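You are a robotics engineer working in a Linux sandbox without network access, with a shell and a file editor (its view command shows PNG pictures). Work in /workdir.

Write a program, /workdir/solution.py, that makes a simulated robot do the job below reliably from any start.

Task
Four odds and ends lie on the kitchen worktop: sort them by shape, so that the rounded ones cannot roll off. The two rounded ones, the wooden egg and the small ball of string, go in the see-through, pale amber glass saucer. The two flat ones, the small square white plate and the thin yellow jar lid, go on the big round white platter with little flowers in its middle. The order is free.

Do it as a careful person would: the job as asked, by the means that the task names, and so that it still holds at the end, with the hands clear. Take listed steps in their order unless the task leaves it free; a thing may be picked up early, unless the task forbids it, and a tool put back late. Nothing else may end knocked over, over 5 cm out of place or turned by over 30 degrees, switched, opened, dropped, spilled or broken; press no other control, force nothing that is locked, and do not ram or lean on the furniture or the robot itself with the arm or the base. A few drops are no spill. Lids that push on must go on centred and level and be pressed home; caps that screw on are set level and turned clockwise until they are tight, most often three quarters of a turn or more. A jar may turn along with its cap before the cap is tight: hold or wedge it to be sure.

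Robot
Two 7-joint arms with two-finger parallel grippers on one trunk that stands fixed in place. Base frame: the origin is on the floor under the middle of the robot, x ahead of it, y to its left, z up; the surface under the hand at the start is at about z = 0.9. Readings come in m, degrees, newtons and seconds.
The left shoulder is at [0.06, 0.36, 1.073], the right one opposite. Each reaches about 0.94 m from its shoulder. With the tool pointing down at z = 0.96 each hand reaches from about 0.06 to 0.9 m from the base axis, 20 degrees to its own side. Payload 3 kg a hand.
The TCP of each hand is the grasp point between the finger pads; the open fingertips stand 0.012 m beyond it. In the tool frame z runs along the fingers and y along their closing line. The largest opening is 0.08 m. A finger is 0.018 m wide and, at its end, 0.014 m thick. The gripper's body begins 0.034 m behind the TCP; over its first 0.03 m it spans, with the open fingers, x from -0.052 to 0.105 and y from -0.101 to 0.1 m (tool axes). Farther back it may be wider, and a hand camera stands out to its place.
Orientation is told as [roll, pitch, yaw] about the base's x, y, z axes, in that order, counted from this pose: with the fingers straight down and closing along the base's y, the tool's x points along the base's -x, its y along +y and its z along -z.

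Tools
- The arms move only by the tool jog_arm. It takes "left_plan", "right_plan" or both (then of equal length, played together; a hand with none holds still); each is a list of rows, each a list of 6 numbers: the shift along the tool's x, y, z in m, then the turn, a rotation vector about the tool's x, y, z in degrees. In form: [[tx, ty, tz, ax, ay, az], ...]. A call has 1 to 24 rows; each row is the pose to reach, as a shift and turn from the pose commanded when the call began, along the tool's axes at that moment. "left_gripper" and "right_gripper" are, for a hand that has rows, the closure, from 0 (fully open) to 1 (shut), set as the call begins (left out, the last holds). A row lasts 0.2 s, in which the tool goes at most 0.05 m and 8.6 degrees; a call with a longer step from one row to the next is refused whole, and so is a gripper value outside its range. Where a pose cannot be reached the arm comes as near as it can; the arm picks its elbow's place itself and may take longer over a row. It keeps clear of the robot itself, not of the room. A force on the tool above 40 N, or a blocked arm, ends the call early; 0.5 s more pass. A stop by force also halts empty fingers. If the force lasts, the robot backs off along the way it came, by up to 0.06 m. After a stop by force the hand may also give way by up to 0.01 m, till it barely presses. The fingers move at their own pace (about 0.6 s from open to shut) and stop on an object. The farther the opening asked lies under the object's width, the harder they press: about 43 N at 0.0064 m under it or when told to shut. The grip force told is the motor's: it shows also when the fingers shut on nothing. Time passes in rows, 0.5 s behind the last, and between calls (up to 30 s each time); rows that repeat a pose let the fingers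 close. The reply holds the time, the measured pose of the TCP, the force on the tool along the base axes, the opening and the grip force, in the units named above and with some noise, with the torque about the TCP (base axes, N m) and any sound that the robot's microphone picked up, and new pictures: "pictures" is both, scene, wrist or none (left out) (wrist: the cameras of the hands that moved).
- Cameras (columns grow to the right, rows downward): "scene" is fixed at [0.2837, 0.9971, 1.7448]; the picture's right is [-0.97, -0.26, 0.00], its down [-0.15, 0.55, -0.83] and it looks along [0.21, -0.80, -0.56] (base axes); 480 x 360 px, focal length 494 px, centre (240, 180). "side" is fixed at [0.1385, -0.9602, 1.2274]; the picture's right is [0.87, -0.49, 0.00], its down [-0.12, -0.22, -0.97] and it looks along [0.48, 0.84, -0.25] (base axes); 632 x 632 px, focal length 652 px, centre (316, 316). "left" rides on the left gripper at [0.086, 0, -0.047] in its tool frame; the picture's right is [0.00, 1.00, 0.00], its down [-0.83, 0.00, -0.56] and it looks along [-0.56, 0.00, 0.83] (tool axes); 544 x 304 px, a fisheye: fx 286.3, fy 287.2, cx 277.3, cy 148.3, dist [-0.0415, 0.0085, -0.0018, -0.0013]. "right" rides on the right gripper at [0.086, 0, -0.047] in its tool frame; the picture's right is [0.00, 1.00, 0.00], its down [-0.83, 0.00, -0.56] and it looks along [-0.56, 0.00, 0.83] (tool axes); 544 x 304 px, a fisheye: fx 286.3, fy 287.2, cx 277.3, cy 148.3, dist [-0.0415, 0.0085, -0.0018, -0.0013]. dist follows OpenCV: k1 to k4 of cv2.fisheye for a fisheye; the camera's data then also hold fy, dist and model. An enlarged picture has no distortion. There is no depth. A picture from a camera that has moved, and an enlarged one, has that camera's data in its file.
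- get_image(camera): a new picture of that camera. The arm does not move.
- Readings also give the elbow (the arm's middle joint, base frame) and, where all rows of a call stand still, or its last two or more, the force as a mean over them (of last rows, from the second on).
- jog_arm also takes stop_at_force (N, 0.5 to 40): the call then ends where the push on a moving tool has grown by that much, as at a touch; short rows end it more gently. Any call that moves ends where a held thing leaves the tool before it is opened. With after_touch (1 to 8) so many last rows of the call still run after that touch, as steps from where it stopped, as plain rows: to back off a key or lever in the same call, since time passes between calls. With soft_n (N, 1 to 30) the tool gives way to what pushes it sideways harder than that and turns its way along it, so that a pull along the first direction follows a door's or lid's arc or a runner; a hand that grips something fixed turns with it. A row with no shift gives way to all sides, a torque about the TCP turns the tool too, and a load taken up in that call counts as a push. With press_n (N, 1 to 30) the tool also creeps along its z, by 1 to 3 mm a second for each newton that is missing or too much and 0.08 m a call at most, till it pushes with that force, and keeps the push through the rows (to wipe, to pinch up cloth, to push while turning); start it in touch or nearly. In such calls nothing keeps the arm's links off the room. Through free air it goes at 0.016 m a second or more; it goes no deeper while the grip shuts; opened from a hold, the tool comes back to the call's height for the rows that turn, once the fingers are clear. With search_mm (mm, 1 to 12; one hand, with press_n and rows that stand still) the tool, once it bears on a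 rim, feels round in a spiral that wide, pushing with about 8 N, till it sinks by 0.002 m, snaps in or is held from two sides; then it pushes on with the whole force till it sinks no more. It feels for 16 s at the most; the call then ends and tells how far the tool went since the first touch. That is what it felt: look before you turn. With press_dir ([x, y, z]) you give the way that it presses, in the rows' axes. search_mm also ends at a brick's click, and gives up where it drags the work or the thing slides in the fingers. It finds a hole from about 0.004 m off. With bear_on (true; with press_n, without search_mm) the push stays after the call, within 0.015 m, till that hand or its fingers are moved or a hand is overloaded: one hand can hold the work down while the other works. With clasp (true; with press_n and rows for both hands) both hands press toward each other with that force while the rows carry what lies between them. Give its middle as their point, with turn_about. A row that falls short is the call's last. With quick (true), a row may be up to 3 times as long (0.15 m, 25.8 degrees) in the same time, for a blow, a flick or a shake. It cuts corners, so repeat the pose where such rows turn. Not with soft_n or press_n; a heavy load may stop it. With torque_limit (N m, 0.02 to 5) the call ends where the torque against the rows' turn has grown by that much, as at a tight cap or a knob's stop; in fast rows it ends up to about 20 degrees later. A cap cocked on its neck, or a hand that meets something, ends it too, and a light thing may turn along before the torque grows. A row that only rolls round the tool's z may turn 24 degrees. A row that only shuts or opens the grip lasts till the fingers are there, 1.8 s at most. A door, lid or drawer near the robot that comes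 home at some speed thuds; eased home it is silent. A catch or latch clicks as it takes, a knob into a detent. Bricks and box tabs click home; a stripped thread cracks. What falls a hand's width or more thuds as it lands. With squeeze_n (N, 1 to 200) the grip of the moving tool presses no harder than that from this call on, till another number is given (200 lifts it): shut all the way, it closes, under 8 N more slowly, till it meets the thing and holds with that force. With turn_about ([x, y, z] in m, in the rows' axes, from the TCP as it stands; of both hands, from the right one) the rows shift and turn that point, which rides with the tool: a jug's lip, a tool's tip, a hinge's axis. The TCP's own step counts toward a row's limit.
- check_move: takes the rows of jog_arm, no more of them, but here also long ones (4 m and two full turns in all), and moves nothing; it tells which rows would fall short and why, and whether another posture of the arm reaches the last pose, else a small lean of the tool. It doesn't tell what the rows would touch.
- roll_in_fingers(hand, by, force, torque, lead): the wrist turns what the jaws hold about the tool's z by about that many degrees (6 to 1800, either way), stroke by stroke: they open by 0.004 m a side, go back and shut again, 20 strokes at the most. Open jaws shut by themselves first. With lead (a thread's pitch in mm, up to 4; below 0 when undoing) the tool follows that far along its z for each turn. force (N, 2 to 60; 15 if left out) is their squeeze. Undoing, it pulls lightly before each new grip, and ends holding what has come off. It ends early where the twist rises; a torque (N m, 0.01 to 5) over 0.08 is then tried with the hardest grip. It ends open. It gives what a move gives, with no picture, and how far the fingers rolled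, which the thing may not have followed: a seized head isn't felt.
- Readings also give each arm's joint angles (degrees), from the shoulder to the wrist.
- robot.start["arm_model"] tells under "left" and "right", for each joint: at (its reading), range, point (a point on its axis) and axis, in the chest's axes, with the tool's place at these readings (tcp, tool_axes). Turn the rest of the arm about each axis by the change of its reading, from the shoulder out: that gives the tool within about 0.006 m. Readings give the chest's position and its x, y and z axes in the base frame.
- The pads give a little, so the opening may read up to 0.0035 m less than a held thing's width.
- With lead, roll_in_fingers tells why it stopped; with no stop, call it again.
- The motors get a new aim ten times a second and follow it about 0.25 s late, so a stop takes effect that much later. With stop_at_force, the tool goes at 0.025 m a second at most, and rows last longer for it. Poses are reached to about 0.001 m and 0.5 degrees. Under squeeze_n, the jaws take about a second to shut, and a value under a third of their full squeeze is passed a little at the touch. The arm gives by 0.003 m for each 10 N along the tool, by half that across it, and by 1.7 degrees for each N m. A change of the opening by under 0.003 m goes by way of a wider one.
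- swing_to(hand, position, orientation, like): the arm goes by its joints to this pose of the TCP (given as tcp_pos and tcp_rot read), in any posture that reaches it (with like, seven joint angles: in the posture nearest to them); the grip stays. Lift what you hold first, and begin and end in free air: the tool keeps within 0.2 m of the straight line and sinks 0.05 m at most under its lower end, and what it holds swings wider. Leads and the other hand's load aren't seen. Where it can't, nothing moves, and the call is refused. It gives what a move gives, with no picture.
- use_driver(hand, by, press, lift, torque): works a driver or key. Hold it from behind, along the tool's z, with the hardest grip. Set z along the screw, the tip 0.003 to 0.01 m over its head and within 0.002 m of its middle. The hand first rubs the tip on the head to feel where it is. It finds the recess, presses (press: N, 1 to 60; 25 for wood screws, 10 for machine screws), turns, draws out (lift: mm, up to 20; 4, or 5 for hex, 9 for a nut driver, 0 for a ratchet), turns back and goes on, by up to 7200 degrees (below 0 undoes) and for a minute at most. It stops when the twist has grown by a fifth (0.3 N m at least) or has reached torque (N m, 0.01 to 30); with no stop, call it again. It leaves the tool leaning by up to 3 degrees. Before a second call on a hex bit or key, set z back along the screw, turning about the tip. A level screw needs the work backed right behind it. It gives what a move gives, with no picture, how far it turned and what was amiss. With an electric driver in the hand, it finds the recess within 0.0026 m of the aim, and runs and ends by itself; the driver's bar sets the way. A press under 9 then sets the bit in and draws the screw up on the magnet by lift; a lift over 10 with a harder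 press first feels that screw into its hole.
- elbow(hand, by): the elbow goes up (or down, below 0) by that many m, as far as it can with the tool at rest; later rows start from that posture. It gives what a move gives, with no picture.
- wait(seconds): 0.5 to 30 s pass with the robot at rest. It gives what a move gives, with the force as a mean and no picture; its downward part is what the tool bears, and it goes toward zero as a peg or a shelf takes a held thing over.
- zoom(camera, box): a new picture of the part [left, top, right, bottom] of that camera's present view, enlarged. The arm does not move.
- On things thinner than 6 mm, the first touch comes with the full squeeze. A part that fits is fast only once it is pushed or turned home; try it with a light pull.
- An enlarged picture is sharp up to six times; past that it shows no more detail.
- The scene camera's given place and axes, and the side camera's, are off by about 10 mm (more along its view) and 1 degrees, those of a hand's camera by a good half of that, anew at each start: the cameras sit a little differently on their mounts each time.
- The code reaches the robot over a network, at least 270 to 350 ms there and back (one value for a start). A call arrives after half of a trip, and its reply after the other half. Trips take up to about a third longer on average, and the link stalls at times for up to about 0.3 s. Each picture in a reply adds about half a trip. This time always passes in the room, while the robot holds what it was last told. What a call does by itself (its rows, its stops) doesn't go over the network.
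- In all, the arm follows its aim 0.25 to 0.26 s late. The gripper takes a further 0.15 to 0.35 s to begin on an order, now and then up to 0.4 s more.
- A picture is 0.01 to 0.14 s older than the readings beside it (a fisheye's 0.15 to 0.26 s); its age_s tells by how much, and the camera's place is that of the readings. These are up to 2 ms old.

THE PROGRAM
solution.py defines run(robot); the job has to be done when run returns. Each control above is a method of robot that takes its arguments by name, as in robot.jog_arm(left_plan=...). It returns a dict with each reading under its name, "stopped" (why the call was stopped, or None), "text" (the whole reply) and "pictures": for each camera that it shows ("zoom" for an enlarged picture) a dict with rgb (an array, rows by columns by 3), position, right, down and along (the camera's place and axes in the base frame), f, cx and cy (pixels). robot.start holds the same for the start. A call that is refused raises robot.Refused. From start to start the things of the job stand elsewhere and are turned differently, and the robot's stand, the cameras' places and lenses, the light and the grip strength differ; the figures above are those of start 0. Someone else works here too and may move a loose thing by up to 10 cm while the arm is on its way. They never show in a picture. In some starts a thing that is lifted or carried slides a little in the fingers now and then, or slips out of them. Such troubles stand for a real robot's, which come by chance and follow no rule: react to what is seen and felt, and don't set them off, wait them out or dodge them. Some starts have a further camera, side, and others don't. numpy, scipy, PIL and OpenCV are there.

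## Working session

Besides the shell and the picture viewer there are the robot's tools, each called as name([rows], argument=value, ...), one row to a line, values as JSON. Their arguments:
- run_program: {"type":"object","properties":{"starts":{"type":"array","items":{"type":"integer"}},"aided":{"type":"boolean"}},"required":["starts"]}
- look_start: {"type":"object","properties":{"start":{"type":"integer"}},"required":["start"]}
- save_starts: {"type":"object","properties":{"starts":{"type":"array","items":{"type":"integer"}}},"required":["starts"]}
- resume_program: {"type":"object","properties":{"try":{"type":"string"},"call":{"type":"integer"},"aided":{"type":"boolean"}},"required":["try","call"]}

Start 0 reads:
t: 0.0
left_tcp_pos: [0.5594, 0.1634, 1.1978]
left_tcp_rot: [0.0, 0.0, 0.0]
left_contact_force: [0.5, 0.7, 0.1]
left_torque: [-0.04, 0.04, -0.03]
left_finger_gap: 0.08
left_grasp_force: 0.1
left_joint angles: [15.3, -4.8, 5.9, 105.4, 0.5, 79.4, 21.1]
left_elbow: [0.1119, 0.336, 1.3939]
right_tcp_pos: [0.5358, -0.3865, 1.1885]
right_tcp_rot: [0.0, 0.0, 0.0]
right_contact_force: [1.6, 0.5, -0.8]
right_torque: [0.0, -0.02, 0.01]
right_finger_gap: 0.0798
right_grasp_force: 0.1
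right_joint angles: [-2.4, -15.4, -0.7, 118.1, -0.2, 77.3, -3.0]
right_elbow: [0.0554, -0.3621, 1.4012]
chest position: [-0.0001, 0.0, 1.073]
chest axes: [[1.0, 0.0, 0.0], [0.0, 1.0, 0.0], [0.0, 0.0, 1.0]]
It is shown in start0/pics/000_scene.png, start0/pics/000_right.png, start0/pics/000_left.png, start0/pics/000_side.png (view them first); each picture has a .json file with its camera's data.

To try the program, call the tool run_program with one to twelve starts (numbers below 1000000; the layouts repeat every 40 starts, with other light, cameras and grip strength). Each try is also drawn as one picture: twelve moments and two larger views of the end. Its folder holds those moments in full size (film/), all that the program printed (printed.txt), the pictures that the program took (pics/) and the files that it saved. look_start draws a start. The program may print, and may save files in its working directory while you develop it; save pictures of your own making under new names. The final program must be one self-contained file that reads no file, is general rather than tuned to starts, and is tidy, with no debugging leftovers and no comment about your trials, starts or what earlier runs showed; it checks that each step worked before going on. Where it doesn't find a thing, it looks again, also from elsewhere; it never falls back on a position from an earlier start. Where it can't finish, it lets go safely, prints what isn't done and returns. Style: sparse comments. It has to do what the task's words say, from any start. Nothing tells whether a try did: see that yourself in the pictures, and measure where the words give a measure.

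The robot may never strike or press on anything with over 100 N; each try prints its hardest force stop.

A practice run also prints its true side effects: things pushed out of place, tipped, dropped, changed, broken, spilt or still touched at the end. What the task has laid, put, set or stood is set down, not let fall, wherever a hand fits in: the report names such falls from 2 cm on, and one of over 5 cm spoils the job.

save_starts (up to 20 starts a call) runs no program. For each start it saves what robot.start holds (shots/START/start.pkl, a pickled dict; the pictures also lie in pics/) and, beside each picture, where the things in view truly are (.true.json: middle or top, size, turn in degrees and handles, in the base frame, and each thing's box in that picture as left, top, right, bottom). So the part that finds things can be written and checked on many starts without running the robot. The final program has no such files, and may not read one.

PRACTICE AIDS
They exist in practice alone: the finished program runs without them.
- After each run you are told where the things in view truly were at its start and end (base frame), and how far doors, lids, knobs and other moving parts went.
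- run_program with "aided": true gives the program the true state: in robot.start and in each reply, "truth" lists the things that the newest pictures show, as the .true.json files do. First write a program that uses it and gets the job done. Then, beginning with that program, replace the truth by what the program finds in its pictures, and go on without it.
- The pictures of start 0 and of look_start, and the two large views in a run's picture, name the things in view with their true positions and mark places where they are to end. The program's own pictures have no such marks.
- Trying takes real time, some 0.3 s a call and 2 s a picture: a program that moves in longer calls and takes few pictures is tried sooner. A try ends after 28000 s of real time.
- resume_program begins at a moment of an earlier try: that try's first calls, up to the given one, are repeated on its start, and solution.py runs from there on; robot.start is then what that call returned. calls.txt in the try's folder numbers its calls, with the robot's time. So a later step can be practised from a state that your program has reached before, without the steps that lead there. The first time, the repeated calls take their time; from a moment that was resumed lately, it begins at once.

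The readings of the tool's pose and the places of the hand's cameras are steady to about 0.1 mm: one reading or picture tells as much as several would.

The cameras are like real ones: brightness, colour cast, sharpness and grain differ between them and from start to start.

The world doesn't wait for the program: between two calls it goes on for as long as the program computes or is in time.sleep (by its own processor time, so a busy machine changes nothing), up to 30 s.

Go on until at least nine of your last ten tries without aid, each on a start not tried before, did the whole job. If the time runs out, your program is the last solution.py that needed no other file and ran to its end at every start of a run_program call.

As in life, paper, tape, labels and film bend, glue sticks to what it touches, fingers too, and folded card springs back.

```bash
cd /workdir; ls -laR . | head -50; cat start0/pics/*.json; nproc; python3 -c "import cv2, scipy, numpy, sys; print(cv2.__version__, scipy.__version__, numpy.__version__, sys.version)"; pip list 2>/dev/null
```

```text
.:
total 16
drwxr-xr-x  4 agent agent 4096 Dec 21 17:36 .
drwxr-xr-x 22 root  root  4096 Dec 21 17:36 ..
drwxr-xr-x  2 agent agent 4096 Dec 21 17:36 pics
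drwxr-xr-x  3 agent agent 4096 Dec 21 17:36 start0

./pics:
total 8
drwxr-xr-x 2 agent agent 4096 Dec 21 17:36 .
drwxr-xr-x 4 agent agent 4096 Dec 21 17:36 ..

./start0:
total 12
drwxr-xr-x 3 agent agent 4096 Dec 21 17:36 .
drwxr-xr-x 4 agent agent 4096 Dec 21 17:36 ..
drwxr-xr-x 2 agent agent 4096 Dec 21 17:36 pics

./start0/pics:
total 1488
drwxr-xr-x 2 agent agent   4096 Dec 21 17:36 .
drwxr-xr-x 3 agent agent   4096 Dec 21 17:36 ..
-rw-r--r-- 1 agent agent    273 Jan  1  1970 000_left.json
-rw-r--r-- 1 agent agent 282742 Jan  1  1970 000_left.png
-rw-r--r-- 1 agent agent    276 Jan  1  1970 000_right.json
-rw-r--r-- 1 agent agent 272463 Jan  1  1970 000_right.png
-rw-r--r-- 1 agent agent    199 Jan  1  1970 000_scene.json
-rw-r--r-- 1 agent agent 316443 Jan  1  1970 000_scene.png
-rw-r--r-- 1 agent agent    198 Jan  1  1970 000_side.json
-rw-r--r-- 1 agent agent 618207 Jan  1  1970 000_side.png
{"position": [0.4731, 0.1635, 1.2463], "right": [0.0017, 1.0, -0.0004], "down": [0.827, -0.0012, 0.5621], "along": [0.5621, -0.0013, -0.827], "f": 286.3, "cx": 277.3, "cy": 148.3, "fy": 287.2, "dist": [-0.0415, 0.0085, -0.0018, -0.0013], "model": "fisheye", "age_s": 0.228}{"position": [0.4505, -0.3868, 1.2357], "right": [0.0013, 1.0, -0.0004], "down": [0.8274, -0.0009, 0.5617], "along": [0.5617, -0.0011, -0.8274], "f": 286.3, "cx": 277.3, "cy": 148.3, "fy": 287.2, "dist": [-0.0415, 0.0085, -0.0018, -0.0013], "model": "fisheye", "age_s": 0.248}{"position": [0.2837, 0.9971, 1.7448], "right": [-0.9657, -0.2596, 0.0], "down": [-0.1465, 0.5451, -0.8255], "along": [0.2143, -0.7972, -0.5644], "f": 494.5, "cx": 240.0, "cy": 180.0, "age_s": 0.138}{"position": [0.1385, -0.9602, 1.2274], "right": [0.8713, -0.4907, 0.0], "down": [-0.1218, -0.2163, -0.9687], "along": [0.4754, 0.844, -0.2482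], "f": 652.5, "cx": 316.0, "cy": 316.0, "age_s": 0.119}2
4.12.0 1.16.1 2.3.5 3.13.15 (main, Aug  5 2026, 12:25:43) [GCC 15.3.0]
```

View /workdir/start0/pics/000_scene.png

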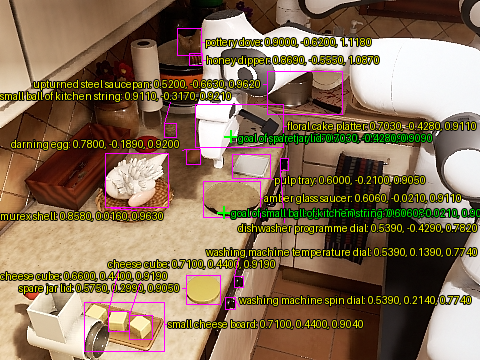

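View /workdir/start0/pics/000_right.png

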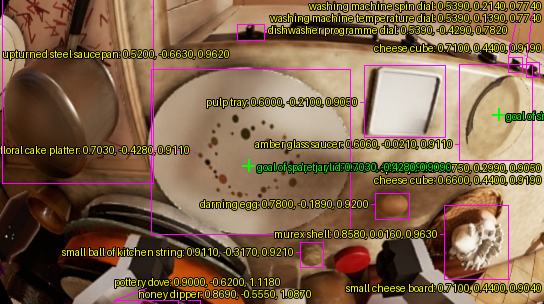

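View /workdir/start0/pics/000_left.png

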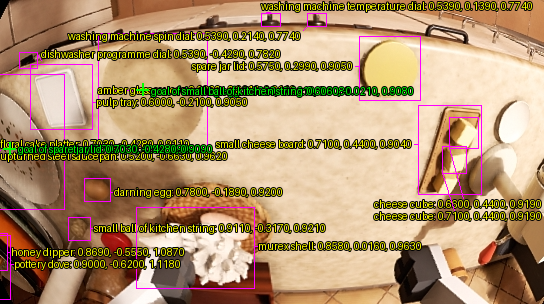

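View /workdir/start0/pics/000_side.png

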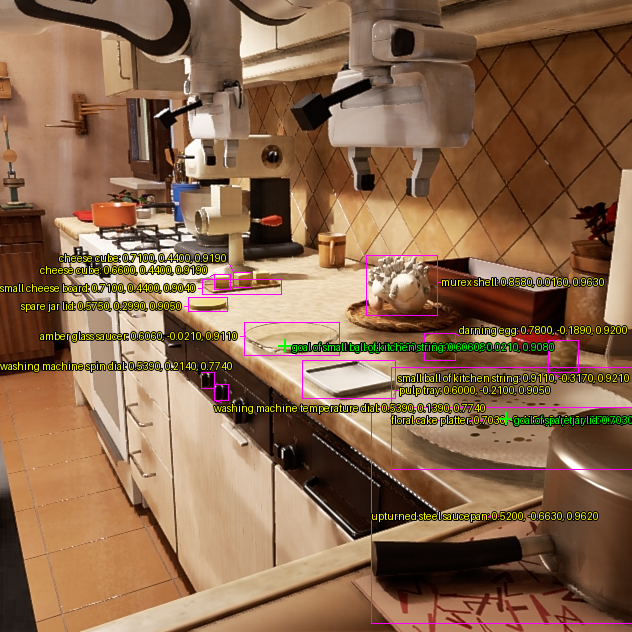

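save_starts(starts=[0,1,2,3,4,5,6,7,8,9,10,11,12,13,14,15,16,17,18,19])

```text
shots/0: start.pkl, pics/000_scene.true.json, pics/000_right.true.json, pics/000_left.true.json, pics/000_side.true.json
shots/1: start.pkl, pics/000_scene.true.json, pics/000_right.true.json, pics/000_left.true.json, pics/000_side.true.json
shots/2: start.pkl, pics/000_scene.true.json, pics/000_right.true.json, pics/000_left.true.json, pics/000_side.true.json
shots/3: start.pkl, pics/000_scene.true.json, pics/000_right.true.json, pics/000_left.true.json, pics/000_side.true.json
shots/4: start.pkl, pics/000_scene.true.json, pics/000_right.true.json, pics/000_left.true.json, pics/000_side.true.json
shots/5: start.pkl, pics/000_scene.true.json, pics/000_right.true.json, pics/000_left.true.json, pics/000_side.true.json
shots/6: start.pkl, pics/000_scene.true.json, pics/000_right.true.json, pics/000_left.true.json, pics/000_side.true.json
shots/7: start.pkl, pics/000_scene.true.json, pics/000_right.true.json, pics/000_left.true.json, pics/000_side.true.json
shots/8: start.pkl, pics/000_scene.true.json, pics/000_right.true.json, pics/000_left.true.json, pics/000_side.true.json
shots/9: start.pkl, pics/000_scene.true.json, pics/000_right.true.json, pics/000_left.true.json, pics/000_side.true.json
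shots/10: start.pkl, pics/000_scene.true.json, pics/000_right.true.json, pics/000_left.true.json, pics/000_side.true.json
shots/11: start.pkl, pics/000_scene.true.json, pics/000_right.true.json, pics/000_left.true.json, pics/000_side.true.json
shots/12: start.pkl, pics/000_scene.true.json, pics/000_right.true.json, pics/000_left.true.json, pics/000_side.true.json
shots/13: start.pkl, pics/000_scene.true.json, pics/000_right.true.json, pics/000_left.true.json, pics/000_side.true.json
shots/14: start.pkl, pics/000_scene.true.json, pics/000_right.true.json, pics/000_left.true.json, pics/000_side.true.json
shots/15: start.pkl, pics/000_scene.true.json, pics/000_right.true.json, pics/000_left.true.json, pics/000_side.true.json
shots/16: start.pkl, pics/000_scene.true.json, pics/000_right.true.json, pics/000_left.true.json, pics/000_side.true.json
shots/17: start.pkl, pics/000_scene.true.json, pics/000_right.true.json, pics/000_left.true.json, pics/000_side.true.json
shots/18: start.pkl, pics/000_scene.true.json, pics/000_right.true.json, pics/000_left.true.json, pics/000_side.true.json
shots/19: start.pkl, pics/000_scene.true.json, pics/000_right.true.json, pics/000_left.true.json, pics/000_side.true.json
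```

```bash
cd /workdir; ls -R shots/0; python3 -c "
import pickle, numpy as np
d=pickle.load(open('shots/0/start.pkl','rb'))
for k,v in d.items():
    if k=='pictures':
        for c,p in v.items(): print(c,{kk:(vv.shape if kk=='rgb' else vv) for kk,vv in p.items()})
    else: print(repr(k),v)
"; cat shots/0/pics/000_scene.true.json
```

```text
shots/0:
pics
start.pkl

shots/0/pics:
000_left.json
000_left.png
000_left.true.json
000_right.json
000_right.png
000_right.true.json
000_scene.json
000_scene.png
000_scene.true.json
000_side.json
000_side.png
000_side.true.json
'stopped' None
'text' t: 0.0
left_tcp_pos: [0.5594, 0.1634, 1.1978]
left_tcp_rot: [0.0, 0.0, 0.0]
left_contact_force: [0.5, 0.7, 0.1]
left_torque: [-0.04, 0.04, -0.03]
left_finger_gap: 0.08
left_grasp_force: 0.1
left_joint angles: [15.3, -4.8, 5.9, 105.4, 0.5, 79.4, 21.1]
left_elbow: [0.1119, 0.336, 1.3939]
right_tcp_pos: [0.5358, -0.3865, 1.1885]
right_tcp_rot: [0.0, 0.0, 0.0]
right_contact_force: [1.6, 0.5, -0.8]
right_torque: [0.0, -0.02, 0.01]
right_finger_gap: 0.0798
right_grasp_force: 0.1
right_joint angles: [-2.4, -15.4, -0.7, 118.1, -0.2, 77.3, -3.0]
right_elbow: [0.0554, -0.3621, 1.4012]
chest position: [-0.0001, 0.0, 1.073]
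chest axes: [[1.0, 0.0, 0.0], [0.0, 1.0, 0.0], [0.0, 0.0, 1.0]]
't' 0.0
'left_tcp_pos' [0.5594, 0.1634, 1.1978]
'left_tcp_rot' [0.0, 0.0, 0.0]
'left_contact_force' [0.5, 0.7, 0.1]
'left_torque' [-0.04, 0.04, -0.03]
'left_finger_gap' 0.08
'left_grasp_force' 0.1
'left_joint angles' [15.3, -4.8, 5.9, 105.4, 0.5, 79.4, 21.1]
'left_elbow' [0.1119, 0.336, 1.3939]
'right_tcp_pos' [0.5358, -0.3865, 1.1885]
'right_tcp_rot' [0.0, 0.0, 0.0]
'right_contact_force' [1.6, 0.5, -0.8]
'right_torque' [0.0, -0.02, 0.01]
'right_finger_gap' 0.0798
'right_grasp_force' 0.1
'right_joint angles' [-2.4, -15.4, -0.7, 118.1, -0.2, 77.3, -3.0]
'right_elbow' [0.0554, -0.3621, 1.4012]
'chest position' [-0.0001, 0.0, 1.073]
'chest axes' [[1.0, 0.0, 0.0], [0.0, 1.0, 0.0], [0.0, 0.0, 1.0]]
scene {'position': array([0.2837, 0.9971, 1.7448]), 'right': array([-0.9657, -0.2596,  0.    ]), 'down': array([-0.1465,  0.5451, -0.8255]), 'along': array([ 0.2143, -0.7972, -0.5644]), 'f': 494.5, 'cx': 240.0, 'cy': 180.0, 'age_s': 0.138, 'rgb': (360, 480, 3)}
right {'position': array([ 0.4505, -0.3868,  1.2357]), 'right': array([ 1.3e-03,  1.0e+00, -4.0e-04]), 'down': array([ 0.8274, -0.0009,  0.5617]), 'along': array([ 0.5617, -0.0011, -0.8274]), 'f': 286.3, 'cx': 277.3, 'cy': 148.3, 'fy': 287.2, 'dist': array([-0.0415,  0.0085, -0.0018, -0.0013]), 'model': 'fisheye', 'age_s': 0.248, 'rgb': (304, 544, 3)}
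left {'position': array([0.4731, 0.1635, 1.2463]), 'right': array([ 1.7e-03,  1.0e+00, -4.0e-04]), 'down': array([ 0.827 , -0.0012,  0.5621]), 'along': array([ 0.5621, -0.0013, -0.827 ]), 'f': 286.3, 'cx': 277.3, 'cy': 148.3, 'fy': 287.2, 'dist': array([-0.0415,  0.0085, -0.0018, -0.0013]), 'model': 'fisheye', 'age_s': 0.228, 'rgb': (304, 544, 3)}
side {'position': array([ 0.1385, -0.9602,  1.2274]), 'right': array([ 0.8713, -0.4907,  0.    ]), 'down': array([-0.1218, -0.2163, -0.9687]), 'along': array([ 0.4754,  0.844 , -0.2482]), 'f': 652.5, 'cx': 316.0, 'cy': 316.0, 'age_s': 0.119, 'rgb': (632, 632, 3)}
'arm_model' {'left': {'at': [15.34, -4.78, 5.86, 105.38, 0.5, 79.37, 21.09], 'range': [[-164.0, 164.0], [-99.0, 99.0], [-164.0, 164.0], [6.0, 174.0], [-164.0, 164.0], [-33.0, 179.0], [-209.0, 119.0]], 'point': [[0.06, 0.36, 0.0], [0.06, 0.36, 0.0], [0.0346, 0.367, 0.3149], [0.1113, 0.3372, 0.3217], [0.4773, 0.1952, 0.332], [0.4773, 0.1952, 0.332], [0.5594, 0.1636, 0.225]], 'axis': [[0.0, 0.0, -1.0], [0.2646, 0.9644, 0.0], [0.0803, -0.022, -0.9965], [0.3614, 0.9324, 0.0085], [-0.917, 0.3537, 0.1845], [0.3599, 0.933, 0.0], [0.0, 0.0, 1.0]], 'slides': [False, False, False, False, False, False, False], 'tcp': [0.5594, 0.1636, 0.125], 'tool_axes': [[-1.0, 0.0, 0.0], [0.0, 1.0, 0.0], [0.0, 0.0, -1.0]]}, 'right': {'at': [-2.38, -15.38, -0.71, 118.08, -0.19, 77.28, -3.03], 'range': [[-164.0, 164.0], [-99.0, 99.0], [-164.0, 164.0], [6.0, 174.0], [-164.0, 164.0], [-33.0, 179.0], [-209.0, 119.0]], 'point': [[0.06, -0.36, 0.0], [0.06, -0.36, 0.0], [-0.0237, -0.3565, 0.3047], [0.0557, -0.3608, 0.3266], [0.4479, -0.3818, 0.3226], [0.4479, -0.3818, 0.3226], [0.5358, -0.3864, 0.2156]], 'axis': [[0.0, 0.0, 1.0], [0.0415, 0.9991, 0.0], [-0.265, 0.011, 0.9642], [0.0534, 0.9986, 0.0033],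 [0.9742, -0.0514, -0.2199], [0.0527, 0.9986, 0.0001], [0.0002, 0.0001, -1.0]], 'slides': [False, False, False, False, False, False, False], 'tcp': [0.5358, -0.3864, 0.1156], 'tool_axes': [[-1.0, -0.0002, -0.0002], [-0.0002, 1.0, 0.0001], [0.0002, 0.0001, -1.0]]}}
{"time_s": 0.0, "things": [{"name": "darning egg", "centre": [0.78, -0.189, 0.92], "size": [0.042, 0.06, 0.04], "yaw": 176.0, "tilt": 0, "foot_top_z": [0.9, 0.94], "box": [186, 149, 200, 164]}, {"name": "amber glass saucer", "centre": [0.606, -0.021, 0.911], "size": [0.158, 0.154, 0.021], "yaw": 14.0, "tilt": 0, "foot_top_z": [0.9, 0.921], "box": [203, 181, 260, 217]}, {"name": "small ball of kitchen string", "centre": [0.911, -0.317, 0.921], "size": [0.04, 0.04, 0.042], "yaw": -14.0, "tilt": 0, "foot_top_z": [0.9, 0.942], "box": [164, 123, 176, 137]}, {"name": "pulp tray", "centre": [0.6, -0.21, 0.905], "size": [0.1, 0.1, 0.01], "yaw": -180.0, "tilt": 0, "foot_top_z": [0.9, 0.91], "box": [232, 154, 270, 178]}, {"name": "floral cake platter", "centre": [0.703, -0.428, 0.911], "size": [0.3, 0.292, 0.022], "yaw": -180.0, "tilt": 0, "foot_top_z": [0.9, 0.922], "box": [195, 104, 283, 147]}, {"name": "spare jar lid", "centre": [0.575, 0.299, 0.905], "size": [0.078, 0.078, 0.011], "yaw": -11.0, "tilt": 0, "foot_top_z": [0.9, 0.911], "box": [186, 275, 220, 304]}, {"name": "upturned steel saucepan", "centre": [0.52, -0.663, 0.962], "size": [0.304, 0.168, 0.097], "yaw": 156.0, "tilt": 0, "foot_top_z": [0.914, 1.011], "handles": [[0.43, -0.623, 0.927]], "box": [267, 71, 342, 114]}, {"name": "honey dipper", "centre": [0.869, -0.555, 1.087], "size": [0.1, 0.028, 0.033], "yaw": -140.0, "tilt": 0, "foot_top_z": [1.071, 1.104], "box": [189, 53, 202, 65]}, {"name": "cheese cube", "centre": [0.66, 0.44, 0.919], "size": [0.034,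 0.03, 0.028], "yaw": 162.0, "tilt": 0, "foot_top_z": [0.905, 0.933], "box": [129, 315, 152, 339]}, {"name": "murex shell", "centre": [0.858, 0.016, 0.963], "size": [0.202, 0.11, 0.109], "yaw": -118.0, "tilt": 0, "foot_top_z": [0.908, 1.017], "box": [105, 153, 168, 207]}, {"name": "dishwasher programme dial", "centre": [0.539, -0.429, 0.782], "handles": [[0.532, -0.429, 0.782]], "moves": "turns", "axis": [1.0, 0.0, 0.0], "pivot": [0.548, -0.429, 0.782], "now": 0.0, "shut_open": [0.0, 210.0], "box": [280, 158, 288, 170]}, {"name": "cheese cube", "centre": [0.71, 0.44, 0.919], "size": [0.034, 0.03, 0.028], "yaw": -171.0, "tilt": 0, "foot_top_z": [0.905, 0.933], "box": [108, 311, 129, 331]}, {"name": "washing machine temperature dial", "centre": [0.539, 0.139, 0.774], "handles": [[0.532, 0.139, 0.774]], "moves": "turns", "axis": [1.0, 0.0, 0.0], "pivot": [0.548, 0.139, 0.774], "now": -0.0, "shut_open": [0.0, 210.0], "box": [234, 276, 243, 287]}, {"name": "washing machine spin dial", "centre": [0.539, 0.214, 0.774], "handles": [[0.532, 0.214, 0.774]], "moves": "turns", "axis": [1.0, 0.0, 0.0], "pivot": [0.548, 0.214, 0.774], "now": -0.0, "shut_open": [0.0, 90.0], "box": [225, 297, 235, 309]}, {"name": "small cheese board", "centre": [0.71, 0.44, 0.904], "size": [0.08, 0.17, 0.008], "yaw": -90.0, "tilt": 0, "foot_top_z": [0.9, 0.908], "box": [84, 302, 164, 351]}, {"name": "pottery dove", "centre": [0.9, -0.62, 1.118], "size": [0.197, 0.1, 0.095], "yaw": -138.0, "tilt": 0, "foot_top_z": [1.071, 1.166], "box": [177, 28, 201, 55]}]}
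```

save_starts(starts=[20,21,22,23,24,25,26,27,28,29,30,31,32,33,34,35,36,37,38,39])

```text
shots/20: start.pkl, pics/000_scene.true.json, pics/000_right.true.json, pics/000_left.true.json, pics/000_side.true.json
shots/21: start.pkl, pics/000_scene.true.json, pics/000_right.true.json, pics/000_left.true.json, pics/000_side.true.json
shots/22: start.pkl, pics/000_scene.true.json, pics/000_right.true.json, pics/000_left.true.json, pics/000_side.true.json
shots/23: start.pkl, pics/000_scene.true.json, pics/000_right.true.json, pics/000_left.true.json, pics/000_side.true.json
shots/24: start.pkl, pics/000_scene.true.json, pics/000_right.true.json, pics/000_left.true.json, pics/000_side.true.json
shots/25: start.pkl, pics/000_scene.true.json, pics/000_right.true.json, pics/000_left.true.json, pics/000_side.true.json
shots/26: start.pkl, pics/000_scene.true.json, pics/000_right.true.json, pics/000_left.true.json, pics/000_side.true.json
shots/27: start.pkl, pics/000_scene.true.json, pics/000_right.true.json, pics/000_left.true.json, pics/000_side.true.json
shots/28: start.pkl, pics/000_scene.true.json, pics/000_right.true.json, pics/000_left.true.json, pics/000_side.true.json
shots/29: start.pkl, pics/000_scene.true.json, pics/000_right.true.json, pics/000_left.true.json, pics/000_side.true.json
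shots/30: start.pkl, pics/000_scene.true.json, pics/000_right.true.json, pics/000_left.true.json, pics/000_side.true.json
shots/31: start.pkl, pics/000_scene.true.json, pics/000_right.true.json, pics/000_left.true.json, pics/000_side.true.json
shots/32: start.pkl, pics/000_scene.true.json, pics/000_right.true.json, pics/000_left.true.json, pics/000_side.true.json
shots/33: start.pkl, pics/000_scene.true.json, pics/000_right.true.json, pics/000_left.true.json, pics/000_side.true.json
shots/34: start.pkl, pics/000_scene.true.json, pics/000_right.true.json, pics/000_left.true.json, pics/000_side.true.json
shots/35: start.pkl, pics/000_scene.true.json, pics/000_right.true.json, pics/000_left.true.json, pics/000_side.true.json
shots/36: start.pkl, pics/000_scene.true.json, pics/000_right.true.json, pics/000_left.true.json, pics/000_side.true.json
shots/37: start.pkl, pics/000_scene.true.json, pics/000_right.true.json, pics/000_left.true.json, pics/000_side.true.json
shots/38: start.pkl, pics/000_scene.true.json, pics/000_right.true.json, pics/000_left.true.json, pics/000_side.true.json
shots/39: start.pkl, pics/000_scene.true.json, pics/000_right.true.json, pics/000_left.true.json, pics/000_side.true.json
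```

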